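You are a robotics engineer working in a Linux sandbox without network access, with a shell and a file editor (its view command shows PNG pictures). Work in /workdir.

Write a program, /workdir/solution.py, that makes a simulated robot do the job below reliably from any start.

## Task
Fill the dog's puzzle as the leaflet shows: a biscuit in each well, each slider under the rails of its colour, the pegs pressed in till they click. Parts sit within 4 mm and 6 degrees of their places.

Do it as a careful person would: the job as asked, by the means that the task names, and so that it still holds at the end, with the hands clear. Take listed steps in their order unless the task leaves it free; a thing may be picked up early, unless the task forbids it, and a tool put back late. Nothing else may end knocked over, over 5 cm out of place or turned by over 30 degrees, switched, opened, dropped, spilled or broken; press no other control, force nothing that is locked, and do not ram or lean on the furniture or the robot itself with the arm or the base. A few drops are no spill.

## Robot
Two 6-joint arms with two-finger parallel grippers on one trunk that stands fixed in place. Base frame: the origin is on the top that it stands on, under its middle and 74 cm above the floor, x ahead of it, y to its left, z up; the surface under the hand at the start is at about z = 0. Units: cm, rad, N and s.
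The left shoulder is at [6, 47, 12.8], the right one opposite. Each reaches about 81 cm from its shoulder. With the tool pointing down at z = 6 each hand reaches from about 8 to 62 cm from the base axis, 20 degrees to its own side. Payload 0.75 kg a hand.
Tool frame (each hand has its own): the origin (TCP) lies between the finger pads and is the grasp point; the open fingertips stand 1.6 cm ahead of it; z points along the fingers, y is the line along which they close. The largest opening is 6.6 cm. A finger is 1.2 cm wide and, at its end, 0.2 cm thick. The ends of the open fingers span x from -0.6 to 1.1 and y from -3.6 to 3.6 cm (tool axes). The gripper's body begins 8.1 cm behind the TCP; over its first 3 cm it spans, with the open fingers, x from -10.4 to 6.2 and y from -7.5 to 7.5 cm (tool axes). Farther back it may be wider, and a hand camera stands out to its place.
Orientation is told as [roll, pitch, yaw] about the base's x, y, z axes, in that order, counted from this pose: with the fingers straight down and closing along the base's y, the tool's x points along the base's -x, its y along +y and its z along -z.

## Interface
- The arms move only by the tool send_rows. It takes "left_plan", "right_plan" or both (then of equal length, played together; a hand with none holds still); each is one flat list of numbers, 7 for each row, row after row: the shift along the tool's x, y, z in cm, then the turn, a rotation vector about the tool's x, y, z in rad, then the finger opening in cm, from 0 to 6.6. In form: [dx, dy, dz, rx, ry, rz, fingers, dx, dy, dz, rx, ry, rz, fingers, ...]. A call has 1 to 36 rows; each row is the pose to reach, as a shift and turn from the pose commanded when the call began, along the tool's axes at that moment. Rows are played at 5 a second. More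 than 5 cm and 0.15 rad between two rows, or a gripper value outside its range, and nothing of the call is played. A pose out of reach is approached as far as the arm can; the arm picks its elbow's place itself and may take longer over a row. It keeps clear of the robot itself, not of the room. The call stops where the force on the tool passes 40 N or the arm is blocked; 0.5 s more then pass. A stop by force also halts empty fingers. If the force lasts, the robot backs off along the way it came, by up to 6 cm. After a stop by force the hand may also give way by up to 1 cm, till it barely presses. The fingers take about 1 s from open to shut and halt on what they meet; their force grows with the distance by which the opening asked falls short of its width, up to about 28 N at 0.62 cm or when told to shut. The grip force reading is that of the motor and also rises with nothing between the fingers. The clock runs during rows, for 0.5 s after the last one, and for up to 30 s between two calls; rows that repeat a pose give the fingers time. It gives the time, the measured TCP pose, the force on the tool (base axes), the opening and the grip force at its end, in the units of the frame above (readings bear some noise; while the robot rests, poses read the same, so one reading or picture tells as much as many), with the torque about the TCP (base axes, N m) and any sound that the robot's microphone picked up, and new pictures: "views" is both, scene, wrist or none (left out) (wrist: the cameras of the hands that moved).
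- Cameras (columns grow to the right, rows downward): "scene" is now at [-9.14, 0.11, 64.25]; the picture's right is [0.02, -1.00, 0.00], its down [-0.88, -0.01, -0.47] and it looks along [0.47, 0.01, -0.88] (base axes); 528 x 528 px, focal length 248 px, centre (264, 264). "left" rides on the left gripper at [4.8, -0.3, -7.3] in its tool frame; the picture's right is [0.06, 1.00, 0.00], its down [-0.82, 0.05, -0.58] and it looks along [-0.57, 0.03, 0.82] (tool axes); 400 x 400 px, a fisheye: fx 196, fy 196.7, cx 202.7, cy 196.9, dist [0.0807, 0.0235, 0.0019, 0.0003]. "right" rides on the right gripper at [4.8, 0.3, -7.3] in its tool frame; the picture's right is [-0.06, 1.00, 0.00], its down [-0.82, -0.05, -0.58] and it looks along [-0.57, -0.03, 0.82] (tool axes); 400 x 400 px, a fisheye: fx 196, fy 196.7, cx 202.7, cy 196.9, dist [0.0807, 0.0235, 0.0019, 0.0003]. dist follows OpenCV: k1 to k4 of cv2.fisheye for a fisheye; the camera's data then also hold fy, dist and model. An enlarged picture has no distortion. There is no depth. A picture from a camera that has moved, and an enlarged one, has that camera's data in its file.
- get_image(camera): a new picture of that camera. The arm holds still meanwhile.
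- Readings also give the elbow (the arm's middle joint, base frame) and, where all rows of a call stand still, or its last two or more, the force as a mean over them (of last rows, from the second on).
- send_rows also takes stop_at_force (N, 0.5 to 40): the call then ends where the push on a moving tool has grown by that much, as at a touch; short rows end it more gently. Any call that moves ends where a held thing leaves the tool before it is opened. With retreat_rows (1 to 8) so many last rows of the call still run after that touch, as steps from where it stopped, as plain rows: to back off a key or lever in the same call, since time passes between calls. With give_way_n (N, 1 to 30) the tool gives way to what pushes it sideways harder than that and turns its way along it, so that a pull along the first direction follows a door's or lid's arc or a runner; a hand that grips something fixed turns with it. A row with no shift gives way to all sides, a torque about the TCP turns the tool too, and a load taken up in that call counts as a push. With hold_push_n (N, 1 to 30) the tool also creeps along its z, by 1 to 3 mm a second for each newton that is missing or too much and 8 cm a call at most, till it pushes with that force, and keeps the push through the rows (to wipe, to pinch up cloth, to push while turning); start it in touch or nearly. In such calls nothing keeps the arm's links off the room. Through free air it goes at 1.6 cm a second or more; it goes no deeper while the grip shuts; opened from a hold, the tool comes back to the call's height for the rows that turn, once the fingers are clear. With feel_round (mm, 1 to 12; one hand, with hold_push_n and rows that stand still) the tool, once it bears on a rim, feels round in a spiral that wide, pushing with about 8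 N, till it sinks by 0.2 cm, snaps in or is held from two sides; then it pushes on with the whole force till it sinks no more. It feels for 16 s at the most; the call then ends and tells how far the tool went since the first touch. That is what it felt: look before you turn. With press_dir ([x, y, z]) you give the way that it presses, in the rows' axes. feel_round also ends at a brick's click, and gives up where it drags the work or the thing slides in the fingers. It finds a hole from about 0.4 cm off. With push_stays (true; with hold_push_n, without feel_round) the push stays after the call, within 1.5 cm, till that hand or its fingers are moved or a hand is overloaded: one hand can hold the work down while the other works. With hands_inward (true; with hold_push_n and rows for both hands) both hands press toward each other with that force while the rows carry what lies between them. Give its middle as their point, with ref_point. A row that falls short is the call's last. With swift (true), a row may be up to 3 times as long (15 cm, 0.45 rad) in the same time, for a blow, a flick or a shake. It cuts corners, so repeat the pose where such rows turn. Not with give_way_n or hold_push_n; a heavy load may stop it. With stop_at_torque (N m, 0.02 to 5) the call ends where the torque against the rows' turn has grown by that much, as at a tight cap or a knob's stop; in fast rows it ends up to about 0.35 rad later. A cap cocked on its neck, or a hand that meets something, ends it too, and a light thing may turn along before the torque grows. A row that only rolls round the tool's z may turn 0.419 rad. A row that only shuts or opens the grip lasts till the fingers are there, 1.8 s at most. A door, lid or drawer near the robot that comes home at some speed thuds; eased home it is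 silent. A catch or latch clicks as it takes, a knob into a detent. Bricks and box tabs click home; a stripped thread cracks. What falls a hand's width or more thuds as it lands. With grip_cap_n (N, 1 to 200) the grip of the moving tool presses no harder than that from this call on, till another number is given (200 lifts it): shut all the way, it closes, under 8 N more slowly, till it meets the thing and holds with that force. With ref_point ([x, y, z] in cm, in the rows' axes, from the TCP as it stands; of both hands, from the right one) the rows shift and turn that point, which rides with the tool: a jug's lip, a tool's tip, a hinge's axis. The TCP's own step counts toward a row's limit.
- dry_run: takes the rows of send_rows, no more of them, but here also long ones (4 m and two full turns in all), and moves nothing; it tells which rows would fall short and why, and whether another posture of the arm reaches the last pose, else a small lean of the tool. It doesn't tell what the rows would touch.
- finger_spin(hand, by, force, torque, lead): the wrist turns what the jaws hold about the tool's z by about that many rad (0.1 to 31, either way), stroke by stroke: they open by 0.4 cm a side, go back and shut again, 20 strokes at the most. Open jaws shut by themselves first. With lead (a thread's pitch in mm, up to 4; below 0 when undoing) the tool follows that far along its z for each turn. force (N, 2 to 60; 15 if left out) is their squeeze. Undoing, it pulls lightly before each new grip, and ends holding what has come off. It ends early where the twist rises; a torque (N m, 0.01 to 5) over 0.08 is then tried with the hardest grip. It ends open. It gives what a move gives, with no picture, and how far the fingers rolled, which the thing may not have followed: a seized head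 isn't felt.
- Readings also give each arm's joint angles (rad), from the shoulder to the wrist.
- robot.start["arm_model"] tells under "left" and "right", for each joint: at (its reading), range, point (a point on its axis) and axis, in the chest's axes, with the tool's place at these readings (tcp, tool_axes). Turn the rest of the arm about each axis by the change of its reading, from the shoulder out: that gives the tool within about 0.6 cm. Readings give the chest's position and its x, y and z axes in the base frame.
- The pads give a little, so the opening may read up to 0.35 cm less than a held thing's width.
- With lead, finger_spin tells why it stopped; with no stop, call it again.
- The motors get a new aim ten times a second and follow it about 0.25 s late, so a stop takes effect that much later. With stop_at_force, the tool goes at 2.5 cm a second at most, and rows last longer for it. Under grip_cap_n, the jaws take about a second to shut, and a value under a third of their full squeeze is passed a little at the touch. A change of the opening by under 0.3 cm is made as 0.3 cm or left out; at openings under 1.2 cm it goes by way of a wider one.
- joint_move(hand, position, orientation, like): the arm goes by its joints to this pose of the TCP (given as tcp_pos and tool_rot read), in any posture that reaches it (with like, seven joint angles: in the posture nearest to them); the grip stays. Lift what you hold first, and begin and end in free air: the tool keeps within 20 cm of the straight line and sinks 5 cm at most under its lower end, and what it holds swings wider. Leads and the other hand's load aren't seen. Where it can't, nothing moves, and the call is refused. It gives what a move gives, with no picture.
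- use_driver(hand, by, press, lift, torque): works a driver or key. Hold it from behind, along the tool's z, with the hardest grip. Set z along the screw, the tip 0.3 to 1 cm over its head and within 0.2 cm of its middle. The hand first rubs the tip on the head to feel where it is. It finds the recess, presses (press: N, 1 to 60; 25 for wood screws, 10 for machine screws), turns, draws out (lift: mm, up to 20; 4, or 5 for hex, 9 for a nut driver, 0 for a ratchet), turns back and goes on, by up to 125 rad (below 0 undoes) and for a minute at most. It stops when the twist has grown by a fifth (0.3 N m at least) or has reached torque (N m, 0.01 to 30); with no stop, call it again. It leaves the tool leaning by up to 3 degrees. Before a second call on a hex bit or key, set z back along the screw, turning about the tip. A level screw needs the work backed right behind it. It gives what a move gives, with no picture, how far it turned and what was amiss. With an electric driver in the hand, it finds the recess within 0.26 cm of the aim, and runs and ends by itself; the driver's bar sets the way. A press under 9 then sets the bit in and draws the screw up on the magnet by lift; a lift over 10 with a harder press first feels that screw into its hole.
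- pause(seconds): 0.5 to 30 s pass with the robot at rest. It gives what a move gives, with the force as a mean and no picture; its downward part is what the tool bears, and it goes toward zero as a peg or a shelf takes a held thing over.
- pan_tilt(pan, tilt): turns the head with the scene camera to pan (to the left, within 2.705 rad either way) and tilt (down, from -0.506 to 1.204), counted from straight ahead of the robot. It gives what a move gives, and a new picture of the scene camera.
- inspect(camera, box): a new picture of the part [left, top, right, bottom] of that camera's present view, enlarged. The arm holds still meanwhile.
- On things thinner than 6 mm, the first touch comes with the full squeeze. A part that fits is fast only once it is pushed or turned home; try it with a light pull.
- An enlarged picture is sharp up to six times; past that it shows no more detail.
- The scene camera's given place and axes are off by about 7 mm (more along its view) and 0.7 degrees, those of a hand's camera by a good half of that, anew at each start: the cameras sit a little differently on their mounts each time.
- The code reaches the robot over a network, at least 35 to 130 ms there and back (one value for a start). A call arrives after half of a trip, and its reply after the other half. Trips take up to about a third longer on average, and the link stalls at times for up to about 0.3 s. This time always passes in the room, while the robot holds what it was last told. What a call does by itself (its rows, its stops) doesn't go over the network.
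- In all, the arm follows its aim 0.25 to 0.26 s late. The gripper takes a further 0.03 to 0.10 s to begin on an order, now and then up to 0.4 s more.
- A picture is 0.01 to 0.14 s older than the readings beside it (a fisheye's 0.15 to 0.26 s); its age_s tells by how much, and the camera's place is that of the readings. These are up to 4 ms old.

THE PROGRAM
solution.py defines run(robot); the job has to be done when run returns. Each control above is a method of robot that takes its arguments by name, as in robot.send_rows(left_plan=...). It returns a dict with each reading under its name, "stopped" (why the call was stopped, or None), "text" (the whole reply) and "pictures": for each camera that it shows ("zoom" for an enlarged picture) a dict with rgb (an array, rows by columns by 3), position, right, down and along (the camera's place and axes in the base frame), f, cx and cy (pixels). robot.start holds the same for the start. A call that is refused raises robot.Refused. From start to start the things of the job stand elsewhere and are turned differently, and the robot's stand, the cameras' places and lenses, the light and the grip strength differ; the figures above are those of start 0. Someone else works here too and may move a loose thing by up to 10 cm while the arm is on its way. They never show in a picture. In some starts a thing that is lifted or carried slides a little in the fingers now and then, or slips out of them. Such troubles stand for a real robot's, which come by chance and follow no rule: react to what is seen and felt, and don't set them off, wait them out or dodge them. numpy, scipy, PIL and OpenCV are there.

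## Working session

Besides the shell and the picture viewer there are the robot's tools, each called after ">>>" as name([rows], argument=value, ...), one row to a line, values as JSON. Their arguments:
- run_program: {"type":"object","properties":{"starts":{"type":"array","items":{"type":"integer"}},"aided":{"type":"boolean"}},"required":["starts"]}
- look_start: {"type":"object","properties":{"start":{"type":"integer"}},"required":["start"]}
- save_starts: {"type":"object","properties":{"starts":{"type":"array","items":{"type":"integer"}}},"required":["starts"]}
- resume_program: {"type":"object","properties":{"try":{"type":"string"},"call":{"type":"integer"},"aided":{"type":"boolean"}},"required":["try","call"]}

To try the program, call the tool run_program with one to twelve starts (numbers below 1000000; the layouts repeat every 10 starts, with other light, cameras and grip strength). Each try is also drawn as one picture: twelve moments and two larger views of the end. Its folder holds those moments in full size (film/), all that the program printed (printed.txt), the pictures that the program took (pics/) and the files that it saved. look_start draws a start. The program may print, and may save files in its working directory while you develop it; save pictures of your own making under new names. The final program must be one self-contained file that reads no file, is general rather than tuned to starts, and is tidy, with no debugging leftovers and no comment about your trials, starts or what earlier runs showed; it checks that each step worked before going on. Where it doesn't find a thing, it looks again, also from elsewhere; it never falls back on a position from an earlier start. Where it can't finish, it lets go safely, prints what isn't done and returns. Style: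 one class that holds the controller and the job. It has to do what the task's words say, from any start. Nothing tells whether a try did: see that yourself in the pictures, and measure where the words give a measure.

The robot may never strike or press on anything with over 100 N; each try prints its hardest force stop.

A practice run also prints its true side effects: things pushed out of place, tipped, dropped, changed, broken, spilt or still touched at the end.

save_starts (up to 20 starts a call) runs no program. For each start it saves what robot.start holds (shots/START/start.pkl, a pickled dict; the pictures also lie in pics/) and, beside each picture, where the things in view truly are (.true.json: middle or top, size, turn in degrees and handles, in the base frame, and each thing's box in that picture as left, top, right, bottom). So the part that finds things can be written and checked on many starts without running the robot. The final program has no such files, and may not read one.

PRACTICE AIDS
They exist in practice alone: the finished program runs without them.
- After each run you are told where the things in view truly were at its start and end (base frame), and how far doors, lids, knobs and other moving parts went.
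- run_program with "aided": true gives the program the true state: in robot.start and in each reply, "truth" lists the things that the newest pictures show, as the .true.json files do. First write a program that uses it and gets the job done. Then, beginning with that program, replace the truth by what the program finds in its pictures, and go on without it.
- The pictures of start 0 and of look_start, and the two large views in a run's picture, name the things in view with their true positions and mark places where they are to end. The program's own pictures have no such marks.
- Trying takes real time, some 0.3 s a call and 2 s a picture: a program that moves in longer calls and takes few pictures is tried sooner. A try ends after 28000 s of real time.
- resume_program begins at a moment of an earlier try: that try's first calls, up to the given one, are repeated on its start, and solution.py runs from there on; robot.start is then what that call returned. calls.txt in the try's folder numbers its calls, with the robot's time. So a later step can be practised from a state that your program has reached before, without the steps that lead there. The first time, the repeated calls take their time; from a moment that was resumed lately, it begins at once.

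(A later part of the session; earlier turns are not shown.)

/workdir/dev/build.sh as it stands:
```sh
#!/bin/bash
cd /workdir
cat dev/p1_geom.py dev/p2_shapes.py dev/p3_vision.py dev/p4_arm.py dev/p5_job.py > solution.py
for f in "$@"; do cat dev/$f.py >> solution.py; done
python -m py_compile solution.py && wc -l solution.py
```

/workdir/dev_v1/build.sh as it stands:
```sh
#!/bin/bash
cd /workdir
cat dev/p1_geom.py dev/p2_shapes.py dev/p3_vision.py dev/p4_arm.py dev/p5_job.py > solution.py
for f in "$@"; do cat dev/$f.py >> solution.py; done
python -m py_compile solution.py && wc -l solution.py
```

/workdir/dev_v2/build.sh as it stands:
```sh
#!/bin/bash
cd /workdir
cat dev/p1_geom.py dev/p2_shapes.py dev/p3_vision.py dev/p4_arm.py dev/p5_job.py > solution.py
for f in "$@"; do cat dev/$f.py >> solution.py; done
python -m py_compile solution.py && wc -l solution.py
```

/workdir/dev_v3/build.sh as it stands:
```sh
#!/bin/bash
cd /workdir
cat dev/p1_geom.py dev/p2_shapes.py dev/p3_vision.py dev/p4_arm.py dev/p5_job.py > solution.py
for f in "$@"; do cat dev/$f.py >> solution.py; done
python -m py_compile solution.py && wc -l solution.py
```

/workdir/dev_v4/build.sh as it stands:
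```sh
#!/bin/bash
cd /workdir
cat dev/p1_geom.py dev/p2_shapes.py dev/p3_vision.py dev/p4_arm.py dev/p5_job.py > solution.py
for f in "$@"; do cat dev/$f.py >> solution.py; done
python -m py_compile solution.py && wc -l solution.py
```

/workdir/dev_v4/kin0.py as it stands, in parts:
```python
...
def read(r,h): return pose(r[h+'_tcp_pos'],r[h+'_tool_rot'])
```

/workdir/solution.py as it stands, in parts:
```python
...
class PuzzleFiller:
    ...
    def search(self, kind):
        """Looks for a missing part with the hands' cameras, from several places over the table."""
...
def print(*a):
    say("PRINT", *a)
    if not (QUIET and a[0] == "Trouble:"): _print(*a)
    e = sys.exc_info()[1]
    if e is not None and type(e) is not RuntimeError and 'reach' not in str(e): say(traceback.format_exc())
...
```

```bash
cd /workdir && dev/sum.sh runs/040_*; for r in runs/040_*; do grep "== pick biscuit" $r/log.txt | tail -1; done; grep -h "== pick" runs/040_*/log.txt | awk '{print $NF}' | sort -n | head -5 | tr '\n' ' '; cat dev/p3_vision.py
```

```text
### runs/040_start4152
PRINT The puzzle is filled.
elbow max y 51.39
end 366 calls 90 pictures 534.6 s; real 691 cpu 34
snaps 4 wall 61.25
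### runs/040_start5163
PRINT The puzzle is filled.
elbow max y 55.2
end 436 calls 91 pictures 567.9 s; real 744 cpu 38
snaps 4 wall 61.75
### runs/040_start52343
  UNLIKELY slider
PRINT The puzzle is filled.
elbow max y 55.1
end 435 calls 90 pictures 524.1 s; real 676 cpu 37
snaps 4 wall 61.25
### runs/040_start6174
PRINT The puzzle is filled.
elbow max y 52.0
end 383 calls 92 pictures 556.2 s; real 713 cpu 34
snaps 4 wall 60.75
== pick biscuit t=130.2 #93 direct z-axis [-0.33  0.07 -0.94] y-axis [ 0.2   0.98 -0.  ] open 2.16 room 0.62
== pick biscuit t=134.3 #160 direct z-axis [-0.32 -0.11 -0.94] y-axis [-0.32  0.95  0.  ] open 3.36 room 0.60
== pick biscuit t=118.5 #158 direct z-axis [-0.33 -0.11 -0.94] y-axis [-0.31  0.95 -0.  ] open 3.36 room 0.61
== pick biscuit t=137.9 #90 direct z-axis [-0.17  0.03 -0.98] y-axis [ 0.19  0.98 -0.  ] open 2.16 room 2.07
0.60 0.61 0.62 1.87 1.87 

# ---------------------------------------------------------------- colours

def paint_table(gloss):
    """For each of 64^3 colours, how well it fits each paint in some light or shade, with this much white added."""
    levels = np.sqrt(np.maximum((np.arange(64, dtype=np.float32) * 4 + 2) ** 2 - gloss ** 2, 0))
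    logs = np.log(np.stack(np.meshgrid(levels, levels, levels, indexing="ij"), -1) + 10)
    light = logs.mean(-1)
    tint = logs - light[..., None]
    table = np.zeros((64, 64, 64, len(PAINTS)), np.float32)
    for paint, (spread, shades) in PAINTS.items():
        known = np.log(np.array(shades) + 10.0)
        known_light = known.mean(1)
        due = np.stack([np.interp(light, known_light, channel - known_light) for channel in known.T], -1)
        beyond = light - np.clip(light, known_light[0], known_light[-1])
        distance = ((tint - due) ** 2).sum(-1) / spread ** 2 + beyond ** 2 / 0.02
        table[..., paint] = 1 / (1 + distance / 4) ** 3
    return table


MATT = paint_table(0)
GLOSSY = np.max([paint_table(gloss) for gloss in np.linspace(0, 14, 20) ** 2], axis=0)


def develop(picture, gains):
    """Adds to a picture its balanced colours and two maps for each paint: where it is, and where it may be in glare."""
    colours = cv2.GaussianBlur(picture["rgb"].astype(np.float32), (0, 0), 0.6) * np.float32(gains)
    index = tuple(np.minimum(colours / 4, 63).astype(int).transpose(2, 0, 1))
    maps, glossy = (np.ascontiguousarray(table[index].transpose(2, 0, 1)) for table in (MATT, GLOSSY))
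    maps /= maps.sum(0) + 0.02
    glossy = 0.7 * glossy / (glossy + 0.1)
    brightness = 0.9 * np.log(1 + colours.mean(-1) / 10)
    pale = np.clip(2.6 * (maps[BAKE] + maps[TABLE]) - maps[WOOD], 0, 1)
    maps[BLACK], glossy[BAKE] = -brightness, pale * brightness  # a biscuit is brighter than the shadow round it
    return dict(picture, colours=colours, maps=maps, glossy=glossy)


def biscuit_map(picture):
    """Where biscuits are: their paint's map, less what the puzzle's wood adds to it."""
    return np.clip(1.3 * picture["maps"][BAKE] - 0.5 * picture["maps"][WOOD], 0, 1)


def rule_out_table(picture, outlines):
    """Counts the table's colour as a biscuit's within these outlines: in glare or shade the two look the same."""
    covered = np.zeros(picture["rgb"].shape[:2], np.uint8)
    for corners in outlines:
        cv2.fillConvexPoly(covered, cv2.convexHull(np.int32(corners)), 1)
    picture["maps"][BAKE] += picture["maps"][TABLE] * cv2.erode(covered, np.ones((7, 7)))


def table_gains(picture):
    """Colour gains that give the table, the commonest warm surface in view, its usual colour."""
    pixels = picture["rgb"][::3, ::3].reshape(-1, 3).astype(float) + 4
    red, blue = np.log(pixels[:, 0] / pixels[:, 1]), np.log(pixels[:, 2] / pixels[:, 1])
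    warm = (np.abs(red - 0.24) < 0.18) & (np.abs(blue + 0.48) < 0.22) & (pixels[:, 1] > 50)
    if warm.sum() < 200:
        return np.ones(3)
    return np.array(TABLE_COLOUR) / (np.median(pixels[warm], axis=0) - 4)


def pixel_grid(picture, stride):
    rows, columns = picture["rgb"].shape[:2]
    pixels = np.stack(np.meshgrid(np.arange(0, columns, stride), np.arange(0, rows, stride)), -1).reshape(-1, 2)
    return pixels[in_frame(picture, pixels)]


def render(picture, camera, things, stride):
    """A grid of pixels with their rays (world axes) and the depth, thing and paint that each should show."""
    pixels = pixel_grid(picture, stride)
    rays = rays_of(picture, pixels) @ camera[:3, :3].T
    return (pixels, rays, *cast(things, camera[:3, 3], rays))


# ---------------------------------------------------------------- fitting shapes to pictures

def outline(picture, camera, movers, others):
    """The visible points on the silhouettes of the movers, with what the fit needs to know of each."""
    eye = camera[:3, 3]
    found = []
    for index, thing in enumerate(movers):
        local_eye = apply(inv(thing.pose), eye)
        for body in thing.shape:
            point, step, first, second = np.split(body.marks, 4, axis=1)
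            view = local_eye - point
            rim = (view * first).sum(1) * (view * second).sum(1) < 0
            outward = unit(np.cross(step, view))
            outward *= np.sign((outward * (first + second)).sum(1, keepdims=True))
            labels = np.tile([index, body.paint], (len(point), 1))
            found.append(np.c_[labels, point, apply(thing.pose, point), step @ thing.pose[:3, :3].T,
                               outward @ thing.pose[:3, :3].T][rim])
    found = np.concatenate(found)
    to_camera = inv(camera)
    found = found[in_frame(picture, project(picture, apply(to_camera, found[:, 5:8])), 5)]
    owner, paint = found[:, 0].astype(int), found[:, 1].astype(int)
    local, world, step, outward = np.split(found[:, 2:], 4, axis=1)
    distance = norm(world - eye, axis=1)
    margin = (2.0 * distance / picture["f"])[:, None] * outward
    depth, _, behind = cast(movers + others, eye, unit(np.r_[world + margin, world - margin] - eye))
    count = len(world)
    clear = (depth[:count] > distance - 0.1) & (behind[:count] != paint) & (behind[count:] == paint)
    pixel = project(picture, apply(to_camera, world))
    along = project(picture, apply(to_camera, world + step)) - pixel
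    normal = unit(along[:, ::-1] * [1, -1])
    normal *= np.sign((normal * (project(picture, apply(to_camera, world + margin)) - pixel)).sum(1, keepdims=True))
    foot = (local[:, 2] < 0.16) & (paint != WHITE) & (paint != BLACK)  # such an edge blends into its shadow
    weight = np.clip(norm(along, axis=1) / 5, 0.05, 1.0) * np.where(foot, 0.2 * (paint != WOOD), 1)
    return SimpleNamespace(owner=owner[clear], paint=paint[clear], local=local[clear], pixel=pixel[clear],
                           normal=normal[clear], weight=weight[clear])


def find_edges(picture, rim, reach):
    """Along each outline point's normal: where its paint ends, and how plain that edge is (0 to 1)."""
    offsets = np.arange(-reach - 3, reach + 3.1, 0.5)
    spots = rim.pixel[:, None] + offsets[:, None] * rim.normal[:, None]
    colours = sample(picture["colours"], spots)
    like = np.zeros((2, *spots.shape[:2]), np.float32)
    for paint in np.unique(rim.paint):
        chosen = rim.paint == paint
        like[:, chosen] = [sample(picture[key][paint], spots[chosen]) for key in ("maps", "glossy")]
    count = len(offsets) - 12
    inside = sum(like[..., k:k + count] for k in (0, 1, 2, 3)) / 4
    outside = sum(like[..., k:k + count] for k in (9, 10, 11, 12)) / 4
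    slope = norm(colours[:, 7:7 + count] - colours[:, 5:5 + count], axis=2)
    plain = np.clip((inside - outside).max(0), 0, 1) * np.minimum(slope / 8, 1)
    middle = offsets[6:6 + count]
    peak = np.zeros_like(slope, bool)
    peak[:, 1:-1] = (slope[:, 1:-1] >= slope[:, :-2]) & (slope[:, 1:-1] > slope[:, 2:])
    score = peak * plain * np.sqrt(slope) / (1 + (middle / reach) ** 2)
    best = np.clip(score.argmax(1), 1, count - 2)
    row = np.arange(len(best))
    before, top, after = (slope[row, best + k] for k in (-1, 0, 1))
    fine = np.clip(0.25 * (after - before) / np.maximum(2 * top - before - after, 1e-3), -0.5, 0.5)
    return rim.pixel + (middle[best] + fine)[:, None] * rim.normal, (plain * peak)[row, best]


def riding(camera, riders):
    return [thing(rider.shape, camera @ rider.pose) for rider in riders]


def fit(picture, camera, camera_slack, things, slacks, riders=(), reaches=(8, 4, 2.5)):
    """Moves the camera and the things till their outlines lie on the edges in the picture.

    A slack gives, as a spread for each of three shifts and three turns in world axes, how far a pose may be
    from its first guess; or it gives such changes as the columns of a matrix.
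    Riders, posed in the camera's axes, only hide what is behind them.
    Returns the poses, how much of each outline should show, and the share of that which was found.
    """
    guesses = [camera] + [item.pose for item in things]
    freedom = block_diag(*(np.diag(slack) if np.ndim(slack) == 1 else slack for slack in (camera_slack, *slacks)))
    freedom = freedom[:, freedom.any(0)]
    used = np.zeros(freedom.shape[1])
    poses = list(guesses)
    expected = matched = np.zeros(len(things))
    for reach in reaches:
        movers = [thing(item.shape, pose) for item, pose in zip(things, poses[1:])]
        rim = outline(picture, poses[0], movers, riding(poses[0], riders))
        if not len(rim.pixel):
            break
        edges, plain = find_edges(picture, rim, reach)
        trust = np.clip((plain - 0.1) / 0.3, 0, 1) * rim.weight
        for tolerance in np.geomspace(reach, max(0.6, reach / 5), 4):
            own = np.array(poses[1:])[rim.owner]
            world = np.einsum("nij,nj->ni", own[:, :3, :3], rim.local) + own[:, :3, 3]
            probes = world[:, None] + np.r_[np.zeros((1, 3)), 0.01 * np.eye(3)]
            across = ((project(picture, apply(inv(poses[0]), probes)) - edges[:, None]) * rim.normal[:, None]).sum(2)
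            miss, slope = across[:, 0], (across[:, 1:] - across[:, :1]) / 0.01
            rows = np.zeros((len(world), len(poses), 6))
            rows[:, 0] = -np.c_[slope, np.cross(world - poses[0][:3, 3], slope)]
            rows[np.arange(len(world)), rim.owner + 1] = np.c_[slope, np.cross(world - own[:, :3, 3], slope)]
            rows = rows.reshape(len(world), -1) @ freedom
            weights = trust / (1 + (miss / tolerance) ** 2) ** 2
            curvature = rows.T @ (rows * weights[:, None]) + np.eye(len(used))
            used -= np.linalg.solve(curvature, rows.T @ (weights * miss) + used)
            poses = [nudged(guess, step) for guess, step in zip(guesses, (freedom @ used).reshape(-1, 6))]
        expected = np.bincount(rim.owner, rim.weight, len(things))
        matched = np.bincount(rim.owner, trust * (np.abs(miss) < 1.5), len(things))
    return SimpleNamespace(camera=poses[0], poses=poses[1:], expected=expected, share=matched / (expected + 1))


def aim(picture, camera, things, riders, span):
    """Turns the camera, by up to span about each axis, till the things' paints fall on their colours."""
    _, rays, _, owner, paint = render(picture, camera, things + riding(camera, riders), 7)
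    useful = (owner >= 0) & (owner < len(things)) & (paint != BLACK)
    rays, paint = rays[useful] @ camera[:3, :3], paint[useful]
    if len(paint) < 20:
        return camera
    weights = 1 / np.sqrt(np.bincount(paint)[paint] + 20.0)
    soft = np.array([cv2.blur(layer, (5, 5)) for layer in picture["maps"]])
    size = np.array(soft.shape[:0:-1]) - 1

    def score(angles):
        column, row = np.clip(project(picture, rays @ turn(*angles)[:3, :3]), 0, size).round().astype(int).T
        return soft[paint, row, column] @ weights

    best = np.zeros(3)
    for stride, count, rolls in ((0.025, int(span / 0.025), 2), (0.012, 1, 2), (0.006, 1, 1)):
        steps = product(range(-count, count + 1), range(-count, count + 1), range(-2 * rolls, 2 * rolls + 1, 2))
        best = max((best + stride * np.array(step) for step in steps), key=score)
    return camera @ turn(*best)


# ---------------------------------------------------------------- searching the scene picture

def ground_point(picture, camera, pixel, height):
    ray = camera[:3, :3] @ rays_of(picture, pixel)
    return camera[:3, 3] + ray * (height - camera[2, 3]) / ray[2]


def patches(like, least):
    """The convex outlines of a map's regions of at least so many pixels."""
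    mask = cv2.morphologyEx(np.uint8(cv2.blur(like, (5, 5)) > 0.5), cv2.MORPH_OPEN, np.ones((5, 5)))
    regions = cv2.findContours(mask, cv2.RETR_EXTERNAL, cv2.CHAIN_APPROX_SIMPLE)[0]
    return [cv2.convexHull(region) for region in regions if cv2.contourArea(region) > least]


def silhouette(picture, camera, item, corner, side):
    """A square mask, from this corner of the picture on, of the pixels that the thing covers."""
    mask = np.zeros((side, side), np.uint8)
    for body in item.shape:
        pixels = project(picture, apply(inv(camera) @ item.pose, body.corners)) - corner
        cv2.fillConvexPoly(mask, cv2.convexHull(np.int32(pixels * 16)), 1, shift=4)
    return mask


def peaks(like, width, least):
    """The pixels at which a map, blurred over this width, peaks above the least value; the highest first."""
    soft = cv2.blur(cv2.blur(like, (width, width)), (width, width))
    rows, columns = np.nonzero((soft > least) & (soft >= cv2.dilate(soft, np.ones((width, width)))))
    return np.c_[columns, rows][np.argsort(-soft[rows, columns])]


def best_match(picture, camera, like, pixel, shape, attitudes, level):
    """The pose, in one of the attitudes on a top at this level, in which a shape stands out best near a pixel.

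    Returns how well it stands out in the map (0 to 1, less for a toppled shape), and that pose.
    """
    middle = middle_of(shape)
    scale = picture["f"] / (ground_point(picture, camera, pixel, level) - camera[:3, 3]).dot(camera[:3, 2])
    radius = 1.3 * scale * max(norm(body.corners - middle, axis=1).max() for body in shape)
    half, play = int(radius) + 6, int(radius / 3)
    window = cv2.getRectSubPix(like, (2 * (half + play) + 1,) * 2, tuple(map(float, pixel)))
    best = (-1.0, None)
    for attitude in attitudes:
        centre = apply(attitude, middle)
        height = level + centre[2] - foot_of(shape, attitude)
        pose = shift(*(ground_point(picture, camera, pixel, height) - centre)) @ attitude
        mask = silhouette(picture, camera, thing(shape, pose), pixel - half, 2 * half + 1)
        ring = cv2.dilate(mask, np.ones((9, 9))) - mask
        response = cv2.matchTemplate(window, np.float32(mask / mask.sum() - ring / ring.sum()), cv2.TM_CCORR)
        _, score, _, offset = cv2.minMaxLoc(response * (1 if attitude[2, 2] > 0.7 else 0.85))
        if score > best[0]:
            best = score, shift(*(ground_point(picture, camera, pixel + offset - play, height) - centre)) @ attitude
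    return best
```

```bash
cd /workdir && dev/build.sh && mkdir -p dev_v9 && cp dev/*.py dev/*.sh solution.py dev_v9/ && awk 'length>120{print FILENAME": "FNR}' solution.py; python -m pyflakes solution.py 2>&1 | head; python - <<'E'
import ast,re
src=open('/workdir/solution.py').read(); t=ast.parse(src)
names=[n.name for n in ast.walk(t) if isinstance(n,ast.FunctionDef)]+[x.id for n in t.body if isinstance(n,ast.Assign) for tg in n.targets for x in ast.walk(tg) if isinstance(x,ast.Name)]
print('unused:',[n for n in names if len(re.findall(r'\b'+n+r'\b',src))<2])
print('classes:',[n.name for n in ast.walk(t) if isinstance(n,ast.ClassDef)])
print([l for l in src.split('\n') if re.search(r'open\(|truth|pickle|import os|time\.',l)])
E
```

```text
1568 solution.py
python3.13: No module named pyflakes
unused: ['__init__']
classes: ['PuzzleFiller']
[]
```

>>> run_program(starts=[20010,30121,40232,50343,60454,70565,80676,90787,100898,110909,271823,314157], aided=false)

```text
start 20010: the program ran to its end; ended at 551 s after 396 calls; force stops 0; side effects: none; picture: runs/041_start20010/film.png
truly, at the start (base frame, cm): dog puzzle board middle [20.5, -0.9, 1.7], turned -84.0 degrees; bone biscuit middle [19.9, -19.9, 1.6], turned 1.0 degrees; red slider middle [20.0, 21.9, 2.4], turned -90.0 degrees; bone biscuit middle [19.6, -24.8, 1.6], turned -9.0 degrees; yellow slider middle [20.0, 31.5, 2.4], turned -90.0 degrees; bone biscuit middle [19.2, -29.7, 1.6], turned 1.0 degrees; blue slider middle [29.0, 21.9, 2.4], turned -90.0 degrees; bone biscuit middle [18.9, -34.6, 1.6], turned -9.0 degrees; green slider middle [29.0, 31.5, 2.4], turned -90.0 degrees; locking peg middle [27.4, -23.7, 3.5], turned -94.0 degrees; locking peg middle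 [26.9, -31.7, 3.5], turned -94.0 degrees; locking peg middle [33.9, -24.2, 3.5], turned -94.0 degrees; locking peg middle [33.4, -32.2, 3.5], turned -94.0 degrees; leaflet middle [49.4, -38.9, 13.3], turned -89.0 degrees; biscuit board middle [26.2, -27.7, 1.1], turned -94.0 degrees; slider board middle [24.5, 26.7, 0.5], turned -90.0 degrees
truly, at the end (base frame, cm): dog puzzle board middle [20.4, -0.2, 1.7], turned -83.0 degrees; red slider middle [23.9, 3.8, 3.9], turned -83.0 degrees; yellow slider middle [24.8, -3.4, 3.9], turned -83.0 degrees; blue slider middle [16.0, 2.9, 3.9], turned -83.0 degrees; green slider middle [16.7, -4.3, 3.9], turned -83.0 degrees; locking peg middle [23.4, 7.9, 3.3], turned -45.0 degrees; locking peg middle [25.2, -7.4, 3.3], turned -33.0 degrees; locking peg middle [15.5, 7.0, 3.3], turned -95.0 degrees; locking peg middle [17.3, -8.3, 3.3], turned -83.0 degrees; leaflet middle [49.4, -38.9, 13.3], turned -89.0 degrees; biscuit board middle [26.2, -27.7, 1.1], turned -94.0 degrees; slider board middle [24.5, 26.7, 0.5], turned -90.0 degrees
Trouble: the biscuit isn't where it was
The puzzle is filled.

start 30121: the program ran to its end; ended at 514 s after 352 calls; force stops 0; side effects: none; picture: runs/041_start30121/film.png
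truly, at the start (base frame, cm): dog puzzle board middle [20.7, 0.8, 1.7], turned -85.0 degrees; bone biscuit middle [19.1, -19.6, 1.6], turned 5.0 degrees; red slider middle [20.0, 21.9, 2.4], turned -90.0 degrees; bone biscuit middle [19.1, -24.5, 1.6], turned -5.0 degrees; yellow slider middle [20.0, 31.5, 2.4], turned -90.0 degrees; bone biscuit middle [19.1, -29.4, 1.6], turned 5.0 degrees; blue slider middle [29.0, 21.9, 2.4], turned -90.0 degrees; bone biscuit middle [19.2, -34.3, 1.6], turned -5.0 degrees; green slider middle [29.0, 31.5, 2.4], turned -90.0 degrees; locking peg middle [26.9, -22.9, 3.5], turned -90.0 degrees; locking peg middle [27.0, -30.9, 3.5], turned -90.0 degrees; locking peg middle [33.4, -22.8, 3.5], turned -90.0 degrees; locking peg middle [33.5, -30.8, 3.5], turned -90.0 degrees; biscuit board middle [25.9, -26.9, 1.1], turned -90.0 degrees; slider board middle [24.5, 26.7, 0.5], turned -90.0 degrees; leaflet middle [51.1, -39.6, 13.3], turned -93.0 degrees
truly, at the end (base frame, cm): dog puzzle board middle [20.7, 1.4, 1.7], turned -85.0 degrees; red slider middle [24.4, 5.3, 3.9], turned -85.0 degrees; yellow slider middle [25.0, -1.9, 3.9], turned -85.0 degrees; blue slider middle [16.4, 4.6, 3.9], turned -85.0 degrees; green slider middle [17.0, -2.6, 3.9], turned -85.0 degrees; locking peg middle [23.9, 9.4, 3.3], turned -44.0 degrees; locking peg middle [25.3, -6.0, 3.3], turned -32.0 degrees; locking peg middle [16.0, 8.7, 3.3], turned -36.0 degrees; locking peg middle [17.4, -6.7, 3.4], turned -26.0 degrees; leaflet middle [51.1, -39.6, 13.3], turned -93.0 degrees; biscuit board middle [25.8, -27.0, 1.1], turned -90.0 degrees; slider board middle [24.5, 26.7, 0.5], turned -90.0 degrees
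The puzzle is filled.

start 40232: the program ran to its end; ended at 537 s after 384 calls; force stops 0; side effects: none; picture: runs/041_start40232/film.png
truly, at the start (base frame, cm): dog puzzle board middle [25.5, 0.5, 1.7], turned -96.0 degrees; bone biscuit middle [20.1, -19.9, 1.6], turned -2.0 degrees; red slider middle [20.0, 21.9, 2.4], turned -90.0 degrees; bone biscuit middle [19.5, -24.7, 1.6], turned -12.0 degrees; yellow slider middle [20.0, 31.5, 2.4], turned -90.0 degrees; bone biscuit middle [19.0, -29.6, 1.6], turned -2.0 degrees; blue slider middle [29.0, 21.9, 2.4], turned -90.0 degrees; bone biscuit middle [18.4, -34.5, 1.6], turned -12.0 degrees; green slider middle [29.0, 31.5, 2.4], turned -90.0 degrees; locking peg middle [27.5, -24.0, 3.5], turned -97.0 degrees; locking peg middle [26.5, -32.0, 3.5], turned -97.0 degrees; locking peg middle [33.9, -24.8, 3.5], turned -97.0 degrees; locking peg middle [33.0, -32.7, 3.5], turned -97.0 degrees; slider board middle [24.5, 26.7, 0.5], turned -90.0 degrees; biscuit board middle [26.0, -27.9, 1.1], turned -97.0 degrees; leaflet middle [52.8, -39.2, 13.3], turned -88.0 degrees
truly, at the end (base frame, cm): dog puzzle board middle [25.3, 0.9, 1.7], turned -96.0 degrees; red slider middle [29.6, 4.0, 3.9], turned -96.0 degrees; yellow slider middle [28.8, -3.1, 3.9], turned -96.0 degrees; blue slider middle [21.7, 4.9, 3.9], turned -96.0 degrees; green slider middle [20.9, -2.3, 3.9], turned -96.0 degrees; locking peg middle [30.1, 8.1, 3.3], turned -59.0 degrees; locking peg middle [28.4, -7.2, 3.3], turned -48.0 degrees; locking peg middle [22.1, 9.0, 3.3], turned -50.0 degrees; locking peg middle [20.4, -6.3, 3.3], turned -40.0 degrees; biscuit board middle [26.0, -27.9, 1.1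], turned -97.0 degrees; leaflet middle [52.8, -39.2, 13.3], turned -88.0 degrees; slider board middle [24.5, 26.7, 0.5], turned -90.0 degrees
The puzzle is filled.

start 50343: the program ran to its end; ended at 512 s after 440 calls; force stops 0; side effects: none; picture: runs/041_start50343/film.png
truly, at the start (base frame, cm): dog puzzle board middle [15.8, -1.0, 1.7], turned -88.0 degrees; bone biscuit middle [15.6, -20.2, 1.6], turned 5.0 degrees; red slider middle [15.0, 21.9, 2.4], turned -90.0 degrees; bone biscuit middle [15.6, -25.1, 1.6], turned -5.0 degrees; yellow slider middle [15.0, 31.5, 2.4], turned -90.0 degrees; bone biscuit middle [15.6, -30.0, 1.6], turned 5.0 degrees; blue slider middle [24.0, 21.9, 2.4], turned -90.0 degrees; bone biscuit middle [15.7, -34.9, 1.6], turned -5.0 degrees; green slider middle [24.0, 31.5, 2.4], turned -90.0 degrees; locking peg middle [23.4, -23.4, 3.5], turned -90.0 degrees; locking peg middle [23.4, -31.4, 3.5], turned -90.0 degrees; locking peg middle [29.9, -23.4, 3.5], turned -90.0 degrees; locking peg middle [29.9, -31.4, 3.5], turned -90.0 degrees; leaflet middle [45.2, -37.5, 13.3], turned -90.0 degrees; biscuit board middle [22.4, -27.4, 1.1], turned -90.0 degrees; slider board middle [19.5, 26.7, 0.5], turned -90.0 degrees
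truly, at the end (base frame, cm): dog puzzle board middle [15.8, -0.6, 1.7], turned -89.0 degrees; red slider middle [19.7, 3.0, 3.9], turned -89.0 degrees; yellow slider middle [19.8, -4.2, 3.9], turned 91.0 degrees; blue slider middle [11.8, 2.9, 3.9], turned -89.0 degrees; green slider middle [11.9, -4.3, 3.9], turned -89.0 degrees; locking peg middle [19.6, 7.2, 3.3], turned -53.0 degrees; locking peg middle [19.9, -8.3, 3.3], turned -42.0 degrees; locking peg middle [11.6, 7.0, 3.3], turned -73.0 degrees; locking peg middle [12.0, -8.4, 3.3], turned -89.0 degrees; leaflet middle [45.2, -37.5, 13.3], turned -90.0 degrees; biscuit board middle [22.3, -27.6, 1.1], turned -90.0 degrees; slider board middle [19.5, 26.7, 0.5], turned -90.0 degrees
The puzzle is filled.

start 60454: the program ran to its end; ended at 518 s after 366 calls; force stops 0; side effects: none; picture: runs/041_start60454/film.png
truly, at the start (base frame, cm): dog puzzle board middle [25.3, -0.1, 1.7], turned -95.0 degrees; bone biscuit middle [21.3, -20.1, 1.6], turned -1.0 degrees; red slider middle [20.0, 21.9, 2.4], turned -90.0 degrees; bone biscuit middle [20.7, -25.0, 1.6], turned -11.0 degrees; yellow slider middle [20.0, 31.5, 2.4], turned -90.0 degrees; bone biscuit middle [20.2, -29.9, 1.6], turned -1.0 degrees; blue slider middle [29.0, 21.9, 2.4], turned -90.0 degrees; bone biscuit middle [19.7, -34.7, 1.6], turned -11.0 degrees; green slider middle [29.0, 31.5, 2.4], turned -90.0 degrees; locking peg middle [28.7, -24.2, 3.5], turned -96.0 degrees; locking peg middle [27.8, -32.2, 3.5], turned -96.0 degrees; locking peg middle [35.1, -24.9, 3.5], turned -96.0 degrees; locking peg middle [34.3, -32.9, 3.5], turned -96.0 degrees; leaflet middle [52.9, -39.1, 13.3], turned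 -97.0 degrees; biscuit board middle [27.2, -28.1, 1.1], turned -96.0 degrees; slider board middle [24.5, 26.7, 0.5], turned -90.0 degrees
truly, at the end (base frame, cm): dog puzzle board middle [25.3, 0.0, 1.7], turned -95.0 degrees; red slider middle [29.6, 3.3, 3.9], turned -95.0 degrees; yellow slider middle [28.9, -3.9, 3.9], turned -95.0 degrees; blue slider middle [21.6, 4.0, 3.9], turned -95.0 degrees; green slider middle [20.9, -3.2, 3.9], turned -95.0 degrees; locking peg middle [29.9, 7.3, 3.3], turned -58.0 degrees; locking peg middle [28.5, -8.0, 3.3], turned -46.0 degrees; locking peg middle [21.9, 8.0, 3.3], turned -48.0 degrees; locking peg middle [20.6, -7.3, 3.3], turned -39.0 degrees; biscuit board middle [27.3, -28.1, 1.1], turned -96.0 degrees; leaflet middle [52.9, -39.1, 13.3], turned -97.0 degrees; slider board middle [24.5, 26.7, 0.5], turned -90.0 degrees
The puzzle is filled.

start 70565: the program ran to its end; ended at 522 s after 363 calls; force stops 0; side effects: none; picture: runs/041_start70565/film.png
truly, at the start (base frame, cm): dog puzzle board middle [20.0, 0.3, 1.7], turned -88.0 degrees; bone biscuit middle [21.0, -20.2, 1.6], turned 0.0 degrees; red slider middle [18.4, 23.1, 2.4], turned -97.0 degrees; bone biscuit middle [20.6, -25.1, 1.6], turned -10.0 degrees; yellow slider middle [19.6, 32.6, 2.4], turned -97.0 degrees; bone biscuit middle [20.2, -30.0, 1.6], turned 0.0 degrees; blue slider middle [27.3, 22.0, 2.4], turned -97.0 degrees; bone biscuit middle [19.8, -34.9, 1.6], turned -10.0 degrees; green slider middle [28.5, 31.5, 2.4], turned -97.0 degrees; locking peg middle [28.5, -24.2, 3.5], turned -95.0 degrees; locking peg middle [27.9, -32.1, 3.5], turned -95.0 degrees; locking peg middle [35.0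, -24.7, 3.5], turned -95.0 degrees; locking peg middle [34.3, -32.7, 3.5], turned -95.0 degrees; biscuit board middle [27.2, -28.1, 1.1], turned -95.0 degrees; leaflet middle [55.4, -39.1, 13.3], turned -87.0 degrees; slider board middle [23.5, 27.3, 0.5], turned -97.0 degrees
truly, at the end (base frame, cm): dog puzzle board middle [19.7, 0.7, 1.7], turned -88.0 degrees; red slider middle [23.6, 4.5, 3.9], turned -88.0 degrees; yellow slider middle [23.8, -2.7, 3.9], turned -88.0 degrees; blue slider middle [15.7, 4.2, 3.9], turned -88.0 degrees; green slider middle [15.9, -3.0, 3.9], turned -88.0 degrees; locking peg middle [23.5, 8.6, 3.3], turned -48.0 degrees; locking peg middle [24.0, -6.8, 3.3], turned -36.0 degrees; locking peg middle [15.5, 8.3, 3.3], turned -39.0 degrees; locking peg middle [16.0, -7.1, 3.3], turned -31.0 degrees; biscuit board middle [27.2, -28.1, 1.1], turned -95.0 degrees; slider board middle [23.5, 27.3, 0.5], turned -97.0 degrees; leaflet middle [55.4, -39.1, 13.3], turned -87.0 degrees
The puzzle is filled.

start 80676: the program ran to its end; ended at 532 s after 360 calls; force stops 0; side effects: none; picture: runs/041_start80676/film.png
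truly, at the start (base frame, cm): dog puzzle board middle [20.2, -0.2, 1.7], turned -81.0 degrees; bone biscuit middle [20.9, -20.0, 1.6], turned -3.0 degrees; red slider middle [20.0, 21.9, 2.4], turned -90.0 degrees; bone biscuit middle [20.3, -24.9, 1.6], turned -13.0 degrees; yellow slider middle [20.0, 31.5, 2.4], turned -90.0 degrees; bone biscuit middle [19.6, -29.7, 1.6], turned -3.0 degrees; blue slider middle [29.0, 21.9, 2.4], turned -90.0 degrees; bone biscuit middle [18.9, -34.6, 1.6], turned -13.0 degrees; green slider middle [29.0, 31.5, 2.4], turned -90.0 degrees; locking peg middle [28.2, -24.4, 3.5], turned -98.0 degrees; locking peg middle [27.1, -32.3, 3.5], turned -98.0 degrees; locking peg middle [34.7, -25.2, 3.5], turned -98.0 degrees; locking peg middle [33.6, -33.2, 3.5], turned -98.0 degrees; leaflet middle [55.8, -39.5, 13.3], turned -88.0 degrees; biscuit board middle [26.7, -28.2, 1.1], turned -98.0 degrees; slider board middle [24.5, 26.7, 0.5], turned -90.0 degrees
truly, at the end (base frame, cm): dog puzzle board middle [20.1, 0.4, 1.7], turned -80.0 degrees; red slider middle [23.4, 4.6, 3.9], turned -80.0 degrees; yellow slider middle [24.6, -2.5, 3.9], turned -80.0 degrees; blue slider middle [15.6, 3.3, 3.9], turned -80.0 degrees; green slider middle [16.7, -3.9, 3.9], turned -80.0 degrees; locking peg middle [22.7, 8.6, 3.3], turned -44.0 degrees; locking peg middle [25.3, -6.5, 3.3], turned -33.0 degrees; locking peg middle [14.9, 7.3, 3.3], turned -36.0 degrees; locking peg middle [17.4, -7.9, 3.3], turned -24.0 degrees; biscuit board middle [26.6, -28.2, 1.1], turned -98.0 degrees; slider board middle [24.5, 26.7, 0.5], turned -90.0 degrees; leaflet middle [55.8, -39.5, 13.3], turned -88.0 degrees
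The puzzle is filled.

start 90787: the program ran to its end; ended at 519 s after 359 calls; force stops 0; side effects: none; picture: runs/041_start90787/film.png
truly, at the start (base frame, cm): dog puzzle board middle [25.2, 1.7, 1.7], turned -90.0 degrees; bone biscuit middle [20.7, -18.9, 1.6], turned 0.0 degrees; red slider middle [20.0, 21.9, 2.4], turned -90.0 degrees; bone biscuit middle [20.3, -23.7, 1.6], turned -10.0 degrees; yellow slider middle [20.0, 31.5, 2.4], turned -90.0 degrees; bone biscuit middle [19.8, -28.6, 1.6], turned 0.0 degrees; blue slider middle [29.0, 21.9, 2.4], turned -90.0 degrees; bone biscuit middle [19.4, -33.5, 1.6], turned -10.0 degrees; green slider middle [29.0, 31.5, 2.4], turned -90.0 degrees; locking peg middle [28.2, -22.8, 3.5], turned -95.0 degrees; locking peg middle [27.4, -30.8, 3.5], turned -95.0 degrees; locking peg middle [34.6, -23.4, 3.5], turned -95.0 degrees; locking peg middle [33.9, -31.4, 3.5], turned -95.0 degrees; biscuit board middle [26.8, -26.7, 1.1], turned -95.0 degrees; slider board middle [24.5, 26.7, 0.5], turned -90.0 degrees; leaflet middle [51.4, -39.6, 13.3], turned -93.0 degrees
truly, at the end (base frame, cm): dog puzzle board middle [25.1, 2.1, 1.7], turned -89.0 degrees; red slider middle [29.1, 5.7, 3.9], turned -89.0 degrees; yellow slider middle [29.1, -1.5, 3.9], turned -89.0 degrees; blue slider middle [21.1, 5.6, 3.9], turned -89.0 degrees; green slider middle [21.1, -1.6, 3.9], turned -89.0 degrees; locking peg middle [29.0, 9.8, 3.3], turned -53.0 degrees; locking peg middle [29.2, -5.6, 3.3], turned -41.0 degrees; locking peg middle [21.0, 9.7, 3.3], turned -44.0 degrees; locking peg middle [21.2, -5.7, 3.3], turned -5.0 degrees; leaflet middle [51.4, -39.6, 13.3], turned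 -93.0 degrees; biscuit board middle [26.8, -26.7, 1.1], turned -95.0 degrees; slider board middle [24.5, 26.7, 0.5], turned -90.0 degrees
The puzzle is filled.

start 100898: the program ran to its end; ended at 514 s after 372 calls; force stops 0; side effects: none; picture: runs/041_start100898/film.png
truly, at the start (base frame, cm): dog puzzle board middle [21.5, 0.3, 1.7], turned -96.0 degrees; bone biscuit middle [18.5, -20.5, 1.6], turned 8.0 degrees; red slider middle [19.1, 22.9, 2.4], turned -94.0 degrees; bone biscuit middle [18.7, -25.4, 1.6], turned -2.0 degrees; yellow slider middle [19.8, 32.4, 2.4], turned -94.0 degrees; bone biscuit middle [18.9, -30.3, 1.6], turned 8.0 degrees; blue slider middle [28.1, 22.2, 2.4], turned -94.0 degrees; bone biscuit middle [19.1, -35.2, 1.6], turned -2.0 degrees; green slider middle [28.8, 31.8, 2.4], turned -94.0 degrees; locking peg middle [26.4, -23.4, 3.5], turned -87.0 degrees; locking peg middle [26.8, -31.4, 3.5], turned -87.0 degrees; locking peg middle [32.9, -23.2, 3.5], turned -87.0 degrees; locking peg middle [33.3, -31.1, 3.5], turned -87.0 degrees; leaflet middle [51.8, -37.9, 13.3], turned -84.0 degrees; slider board middle [23.9, 27.3, 0.5], turned -94.0 degrees; biscuit board middle [25.6, -27.5, 1.1], turned -87.0 degrees
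truly, at the end (base frame, cm): dog puzzle board middle [21.3, 0.8, 1.7], turned -96.0 degrees; red slider middle [25.7, 4.0, 3.9], turned -96.0 degrees; yellow slider middle [25.0, -3.2, 3.9], turned -96.0 degrees; blue slider middle [17.8, 4.8, 3.9], turned -96.0 degrees; green slider middle [16.9, -2.3, 3.9], turned -96.0 degrees; locking peg middle [26.1, 8.1, 3.3], turned -53.0 degrees; locking peg middle [24.5, -7.3, 3.3], turned -40.0 degrees; locking peg middle [18.2, 9.0, 3.3], turned -45.0 degrees; locking peg middle [16.6, -6.4, 3.3], turned -34.0 degrees; leaflet middle [51.8, -37.9, 13.3], turned -84.0 degrees; biscuit board middle [25.4, -27.6, 1.1], turned -87.0 degrees; slider board middle [23.9, 27.3, 0.5], turned -94.0 degrees
The puzzle is filled.

start 110909: the program ran to its end; ended at 514 s after 378 calls; force stops 0; side effects: none; picture: runs/041_start110909/film.png
truly, at the start (base frame, cm): dog puzzle board middle [22.7, -5.4, 1.7], turned -94.0 degrees; bone biscuit middle [19.9, -24.9, 1.6], turned 5.0 degrees; red slider middle [20.0, 16.9, 2.4], turned -90.0 degrees; bone biscuit middle [19.9, -29.8, 1.6], turned -5.0 degrees; yellow slider middle [20.0, 26.5, 2.4], turned -90.0 degrees; bone biscuit middle [19.9, -34.7, 1.6], turned 5.0 degrees; blue slider middle [29.0, 16.9, 2.4], turned -90.0 degrees; bone biscuit middle [19.9, -39.6, 1.6], turned -5.0 degrees; green slider middle [29.0, 26.5, 2.4], turned -90.0 degrees; locking peg middle [27.7, -28.2, 3.5], turned -90.0 degrees; locking peg middle [27.7, -36.2, 3.5], turned -90.0 degrees; locking peg middle [34.2, -28.2, 3.5], turned -90.0 degrees; locking peg middle [34.2, -36.2, 3.5], turned -90.0 degrees; leaflet middle [53.4, -42.6, 13.3], turned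 -93.0 degrees; biscuit board middle [26.7, -32.2, 1.1], turned -90.0 degrees; slider board middle [24.5, 21.7, 0.5], turned -90.0 degrees
truly, at the end (base frame, cm): dog puzzle board middle [22.5, -4.9, 1.7], turned -95.0 degrees; red slider middle [26.8, -1.6, 3.9], turned -95.0 degrees; yellow slider middle [26.2, -8.8, 3.9], turned 85.0 degrees; blue slider middle [18.9, -1.0, 3.9], turned -95.0 degrees; green slider middle [18.2, -8.1, 3.9], turned -95.0 degrees; locking peg middle [27.1, 2.5, 3.3], turned -47.0 degrees; locking peg middle [25.9, -12.9, 3.3], turned -35.0 degrees; locking peg middle [19.2, 3.1, 3.3], turned -40.0 degrees; locking peg middle [17.9, -12.3, 3.4], turned -28.0 degrees; biscuit board middle [26.7, -32.2, 1.1], turned -90.0 degrees; leaflet middle [53.4, -42.6, 13.3], turned -93.0 degrees; slider board middle [24.5, 21.7, 0.5], turned -90.0 degrees
The puzzle is filled.

start 271823: the program ran to its end; ended at 563 s after 456 calls; force stops 0; side effects: none; picture: runs/041_start271823/film.png
truly, at the start (base frame, cm): dog puzzle board middle [15.8, -1.0, 1.7], turned -88.0 degrees; bone biscuit middle [15.6, -20.2, 1.6], turned 5.0 degrees; red slider middle [15.0, 21.9, 2.4], turned -90.0 degrees; bone biscuit middle [15.6, -25.1, 1.6], turned -5.0 degrees; yellow slider middle [15.0, 31.5, 2.4], turned -90.0 degrees; bone biscuit middle [15.6, -30.0, 1.6], turned 5.0 degrees; blue slider middle [24.0, 21.9, 2.4], turned -90.0 degrees; bone biscuit middle [15.7, -34.9, 1.6], turned -5.0 degrees; green slider middle [24.0, 31.5, 2.4], turned -90.0 degrees; locking peg middle [23.4, -23.4, 3.5], turned -90.0 degrees; locking peg middle [23.4, -31.4, 3.5], turned -90.0 degrees; locking peg middle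 [29.9, -23.4, 3.5], turned -90.0 degrees; locking peg middle [29.9, -31.4, 3.5], turned -90.0 degrees; leaflet middle [45.2, -37.5, 13.3], turned -90.0 degrees; biscuit board middle [22.4, -27.4, 1.1], turned -90.0 degrees; slider board middle [19.5, 26.7, 0.5], turned -90.0 degrees
truly, at the end (base frame, cm): dog puzzle board middle [22.2, 1.0, 1.7], turned -89.0 degrees; red slider middle [26.2, 4.6, 3.9], turned -89.0 degrees; yellow slider middle [26.2, -2.6, 3.9], turned -89.0 degrees; blue slider middle [18.2, 4.5, 3.9], turned -89.0 degrees; green slider middle [18.3, -2.7, 3.9], turned -89.0 degrees; locking peg middle [26.1, 8.8, 3.3], turned -52.0 degrees; locking peg middle [26.3, -6.7, 3.4], turned -39.0 degrees; locking peg middle [18.1, 8.6, 3.3], turned -13.0 degrees; locking peg middle [18.3, -6.8, 3.3], turned -89.0 degrees; leaflet middle [45.2, -37.5, 13.3], turned -90.0 degrees; biscuit board middle [22.4, -27.5, 1.1], turned -90.0 degrees; slider board middle [19.5, 26.7, 0.5], turned -90.0 degrees
Trouble: the right camera doesn't show the puzzle
The puzzle is filled.

start 314157: the program ran to its end; ended at 545 s after 367 calls; force stops 0; side effects: none; picture: runs/041_start314157/film.png
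truly, at the start (base frame, cm): dog puzzle board middle [25.2, 1.7, 1.7], turned -90.0 degrees; bone biscuit middle [20.7, -18.9, 1.6], turned 0.0 degrees; red slider middle [20.0, 21.9, 2.4], turned -90.0 degrees; bone biscuit middle [20.3, -23.7, 1.6], turned -10.0 degrees; yellow slider middle [20.0, 31.5, 2.4], turned -90.0 degrees; bone biscuit middle [19.8, -28.6, 1.6], turned 0.0 degrees; blue slider middle [29.0, 21.9, 2.4], turned -90.0 degrees; bone biscuit middle [19.4, -33.5, 1.6], turned -10.0 degrees; green slider middle [29.0, 31.5, 2.4], turned -90.0 degrees; locking peg middle [28.2, -22.8, 3.5], turned -95.0 degrees; locking peg middle [27.4, -30.8, 3.5], turned -95.0 degrees; locking peg middle [34.6, -23.4, 3.5], turned -95.0 degrees; locking peg middle [33.9, -31.4, 3.5], turned -95.0 degrees; leaflet middle [51.4, -39.6, 13.3], turned -93.0 degrees; biscuit board middle [26.8, -26.7, 1.1], turned -95.0 degrees; slider board middle [24.5, 26.7, 0.5], turned -90.0 degrees
truly, at the end (base frame, cm): dog puzzle board middle [25.1, 2.2, 1.7], turned -90.0 degrees; red slider middle [29.0, 5.8, 3.9], turned -90.0 degrees; yellow slider middle [29.0, -1.4, 3.9], turned -90.0 degrees; blue slider middle [21.1, 5.8, 3.9], turned -90.0 degrees; green slider middle [21.1, -1.4, 3.9], turned -90.0 degrees; locking peg middle [29.1, 9.9, 3.3], turned -54.0 degrees; locking peg middle [29.0, -5.5, 3.3], turned -44.0 degrees; locking peg middle [21.1, 9.9, 3.3], turned -46.0 degrees; locking peg middle [21.1, -5.5, 3.3], turned -7.0 degrees; leaflet middle [51.4, -39.6, 13.3], turned -93.0 degrees; biscuit board middle [26.7, -26.8, 1.1], turned -95.0 degrees; slider board middle [24.5, 26.7, 0.5], turned -90.0 degrees
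Trouble: the biscuit isn't where it was
The puzzle is filled.
```

```bash
cd /workdir && ls runs/041_start20010 runs/041_start20010/film; ls runs/041_start20010/pics | head -12; ls runs/041_start20010/pics | wc -l; cat runs/041_start20010/printed.txt | head; grep -c . runs/041_start20010/calls.txt; grep -n inspect runs/041_start20010/calls.txt | tr '\n' ' '
```

```text
runs/041_start20010:
calls.txt
film
film.png
pics
printed.txt
solution.py

runs/041_start20010/film:
00_0s.png
01_26s.png
02_52s.png
03_80s.png
04_107s.png
05_141s.png
06_188s.png
07_238s.png
08_296s.png
09_371s.png
10_458s.png
11_551s.png
000_left.json
000_left.png
000_right.json
000_right.png
000_scene.json
000_scene.png
006_zoom.json
006_zoom.png
007_zoom.json
007_zoom.png
008_zoom.json
008_zoom.png
196
Trouble: the biscuit isn't where it was
The puzzle is filled.
396
5:5 10.4 s inspect 6:6 10.5 s inspect 7:7 10.6 s inspect 94:94 133.5 s inspect 95:95 133.6 s inspect 96:96 133.6 s inspect 119:119 172.6 s inspect 120:120 172.7 s inspect 121:121 172.7 s inspect 269:269 364.8 s inspect 270:270 364.8 s inspect 271:271 364.9 s inspect 394:394 550.8 s inspect 395:395 550.9 s inspect 396:396 550.9 s inspect 
```

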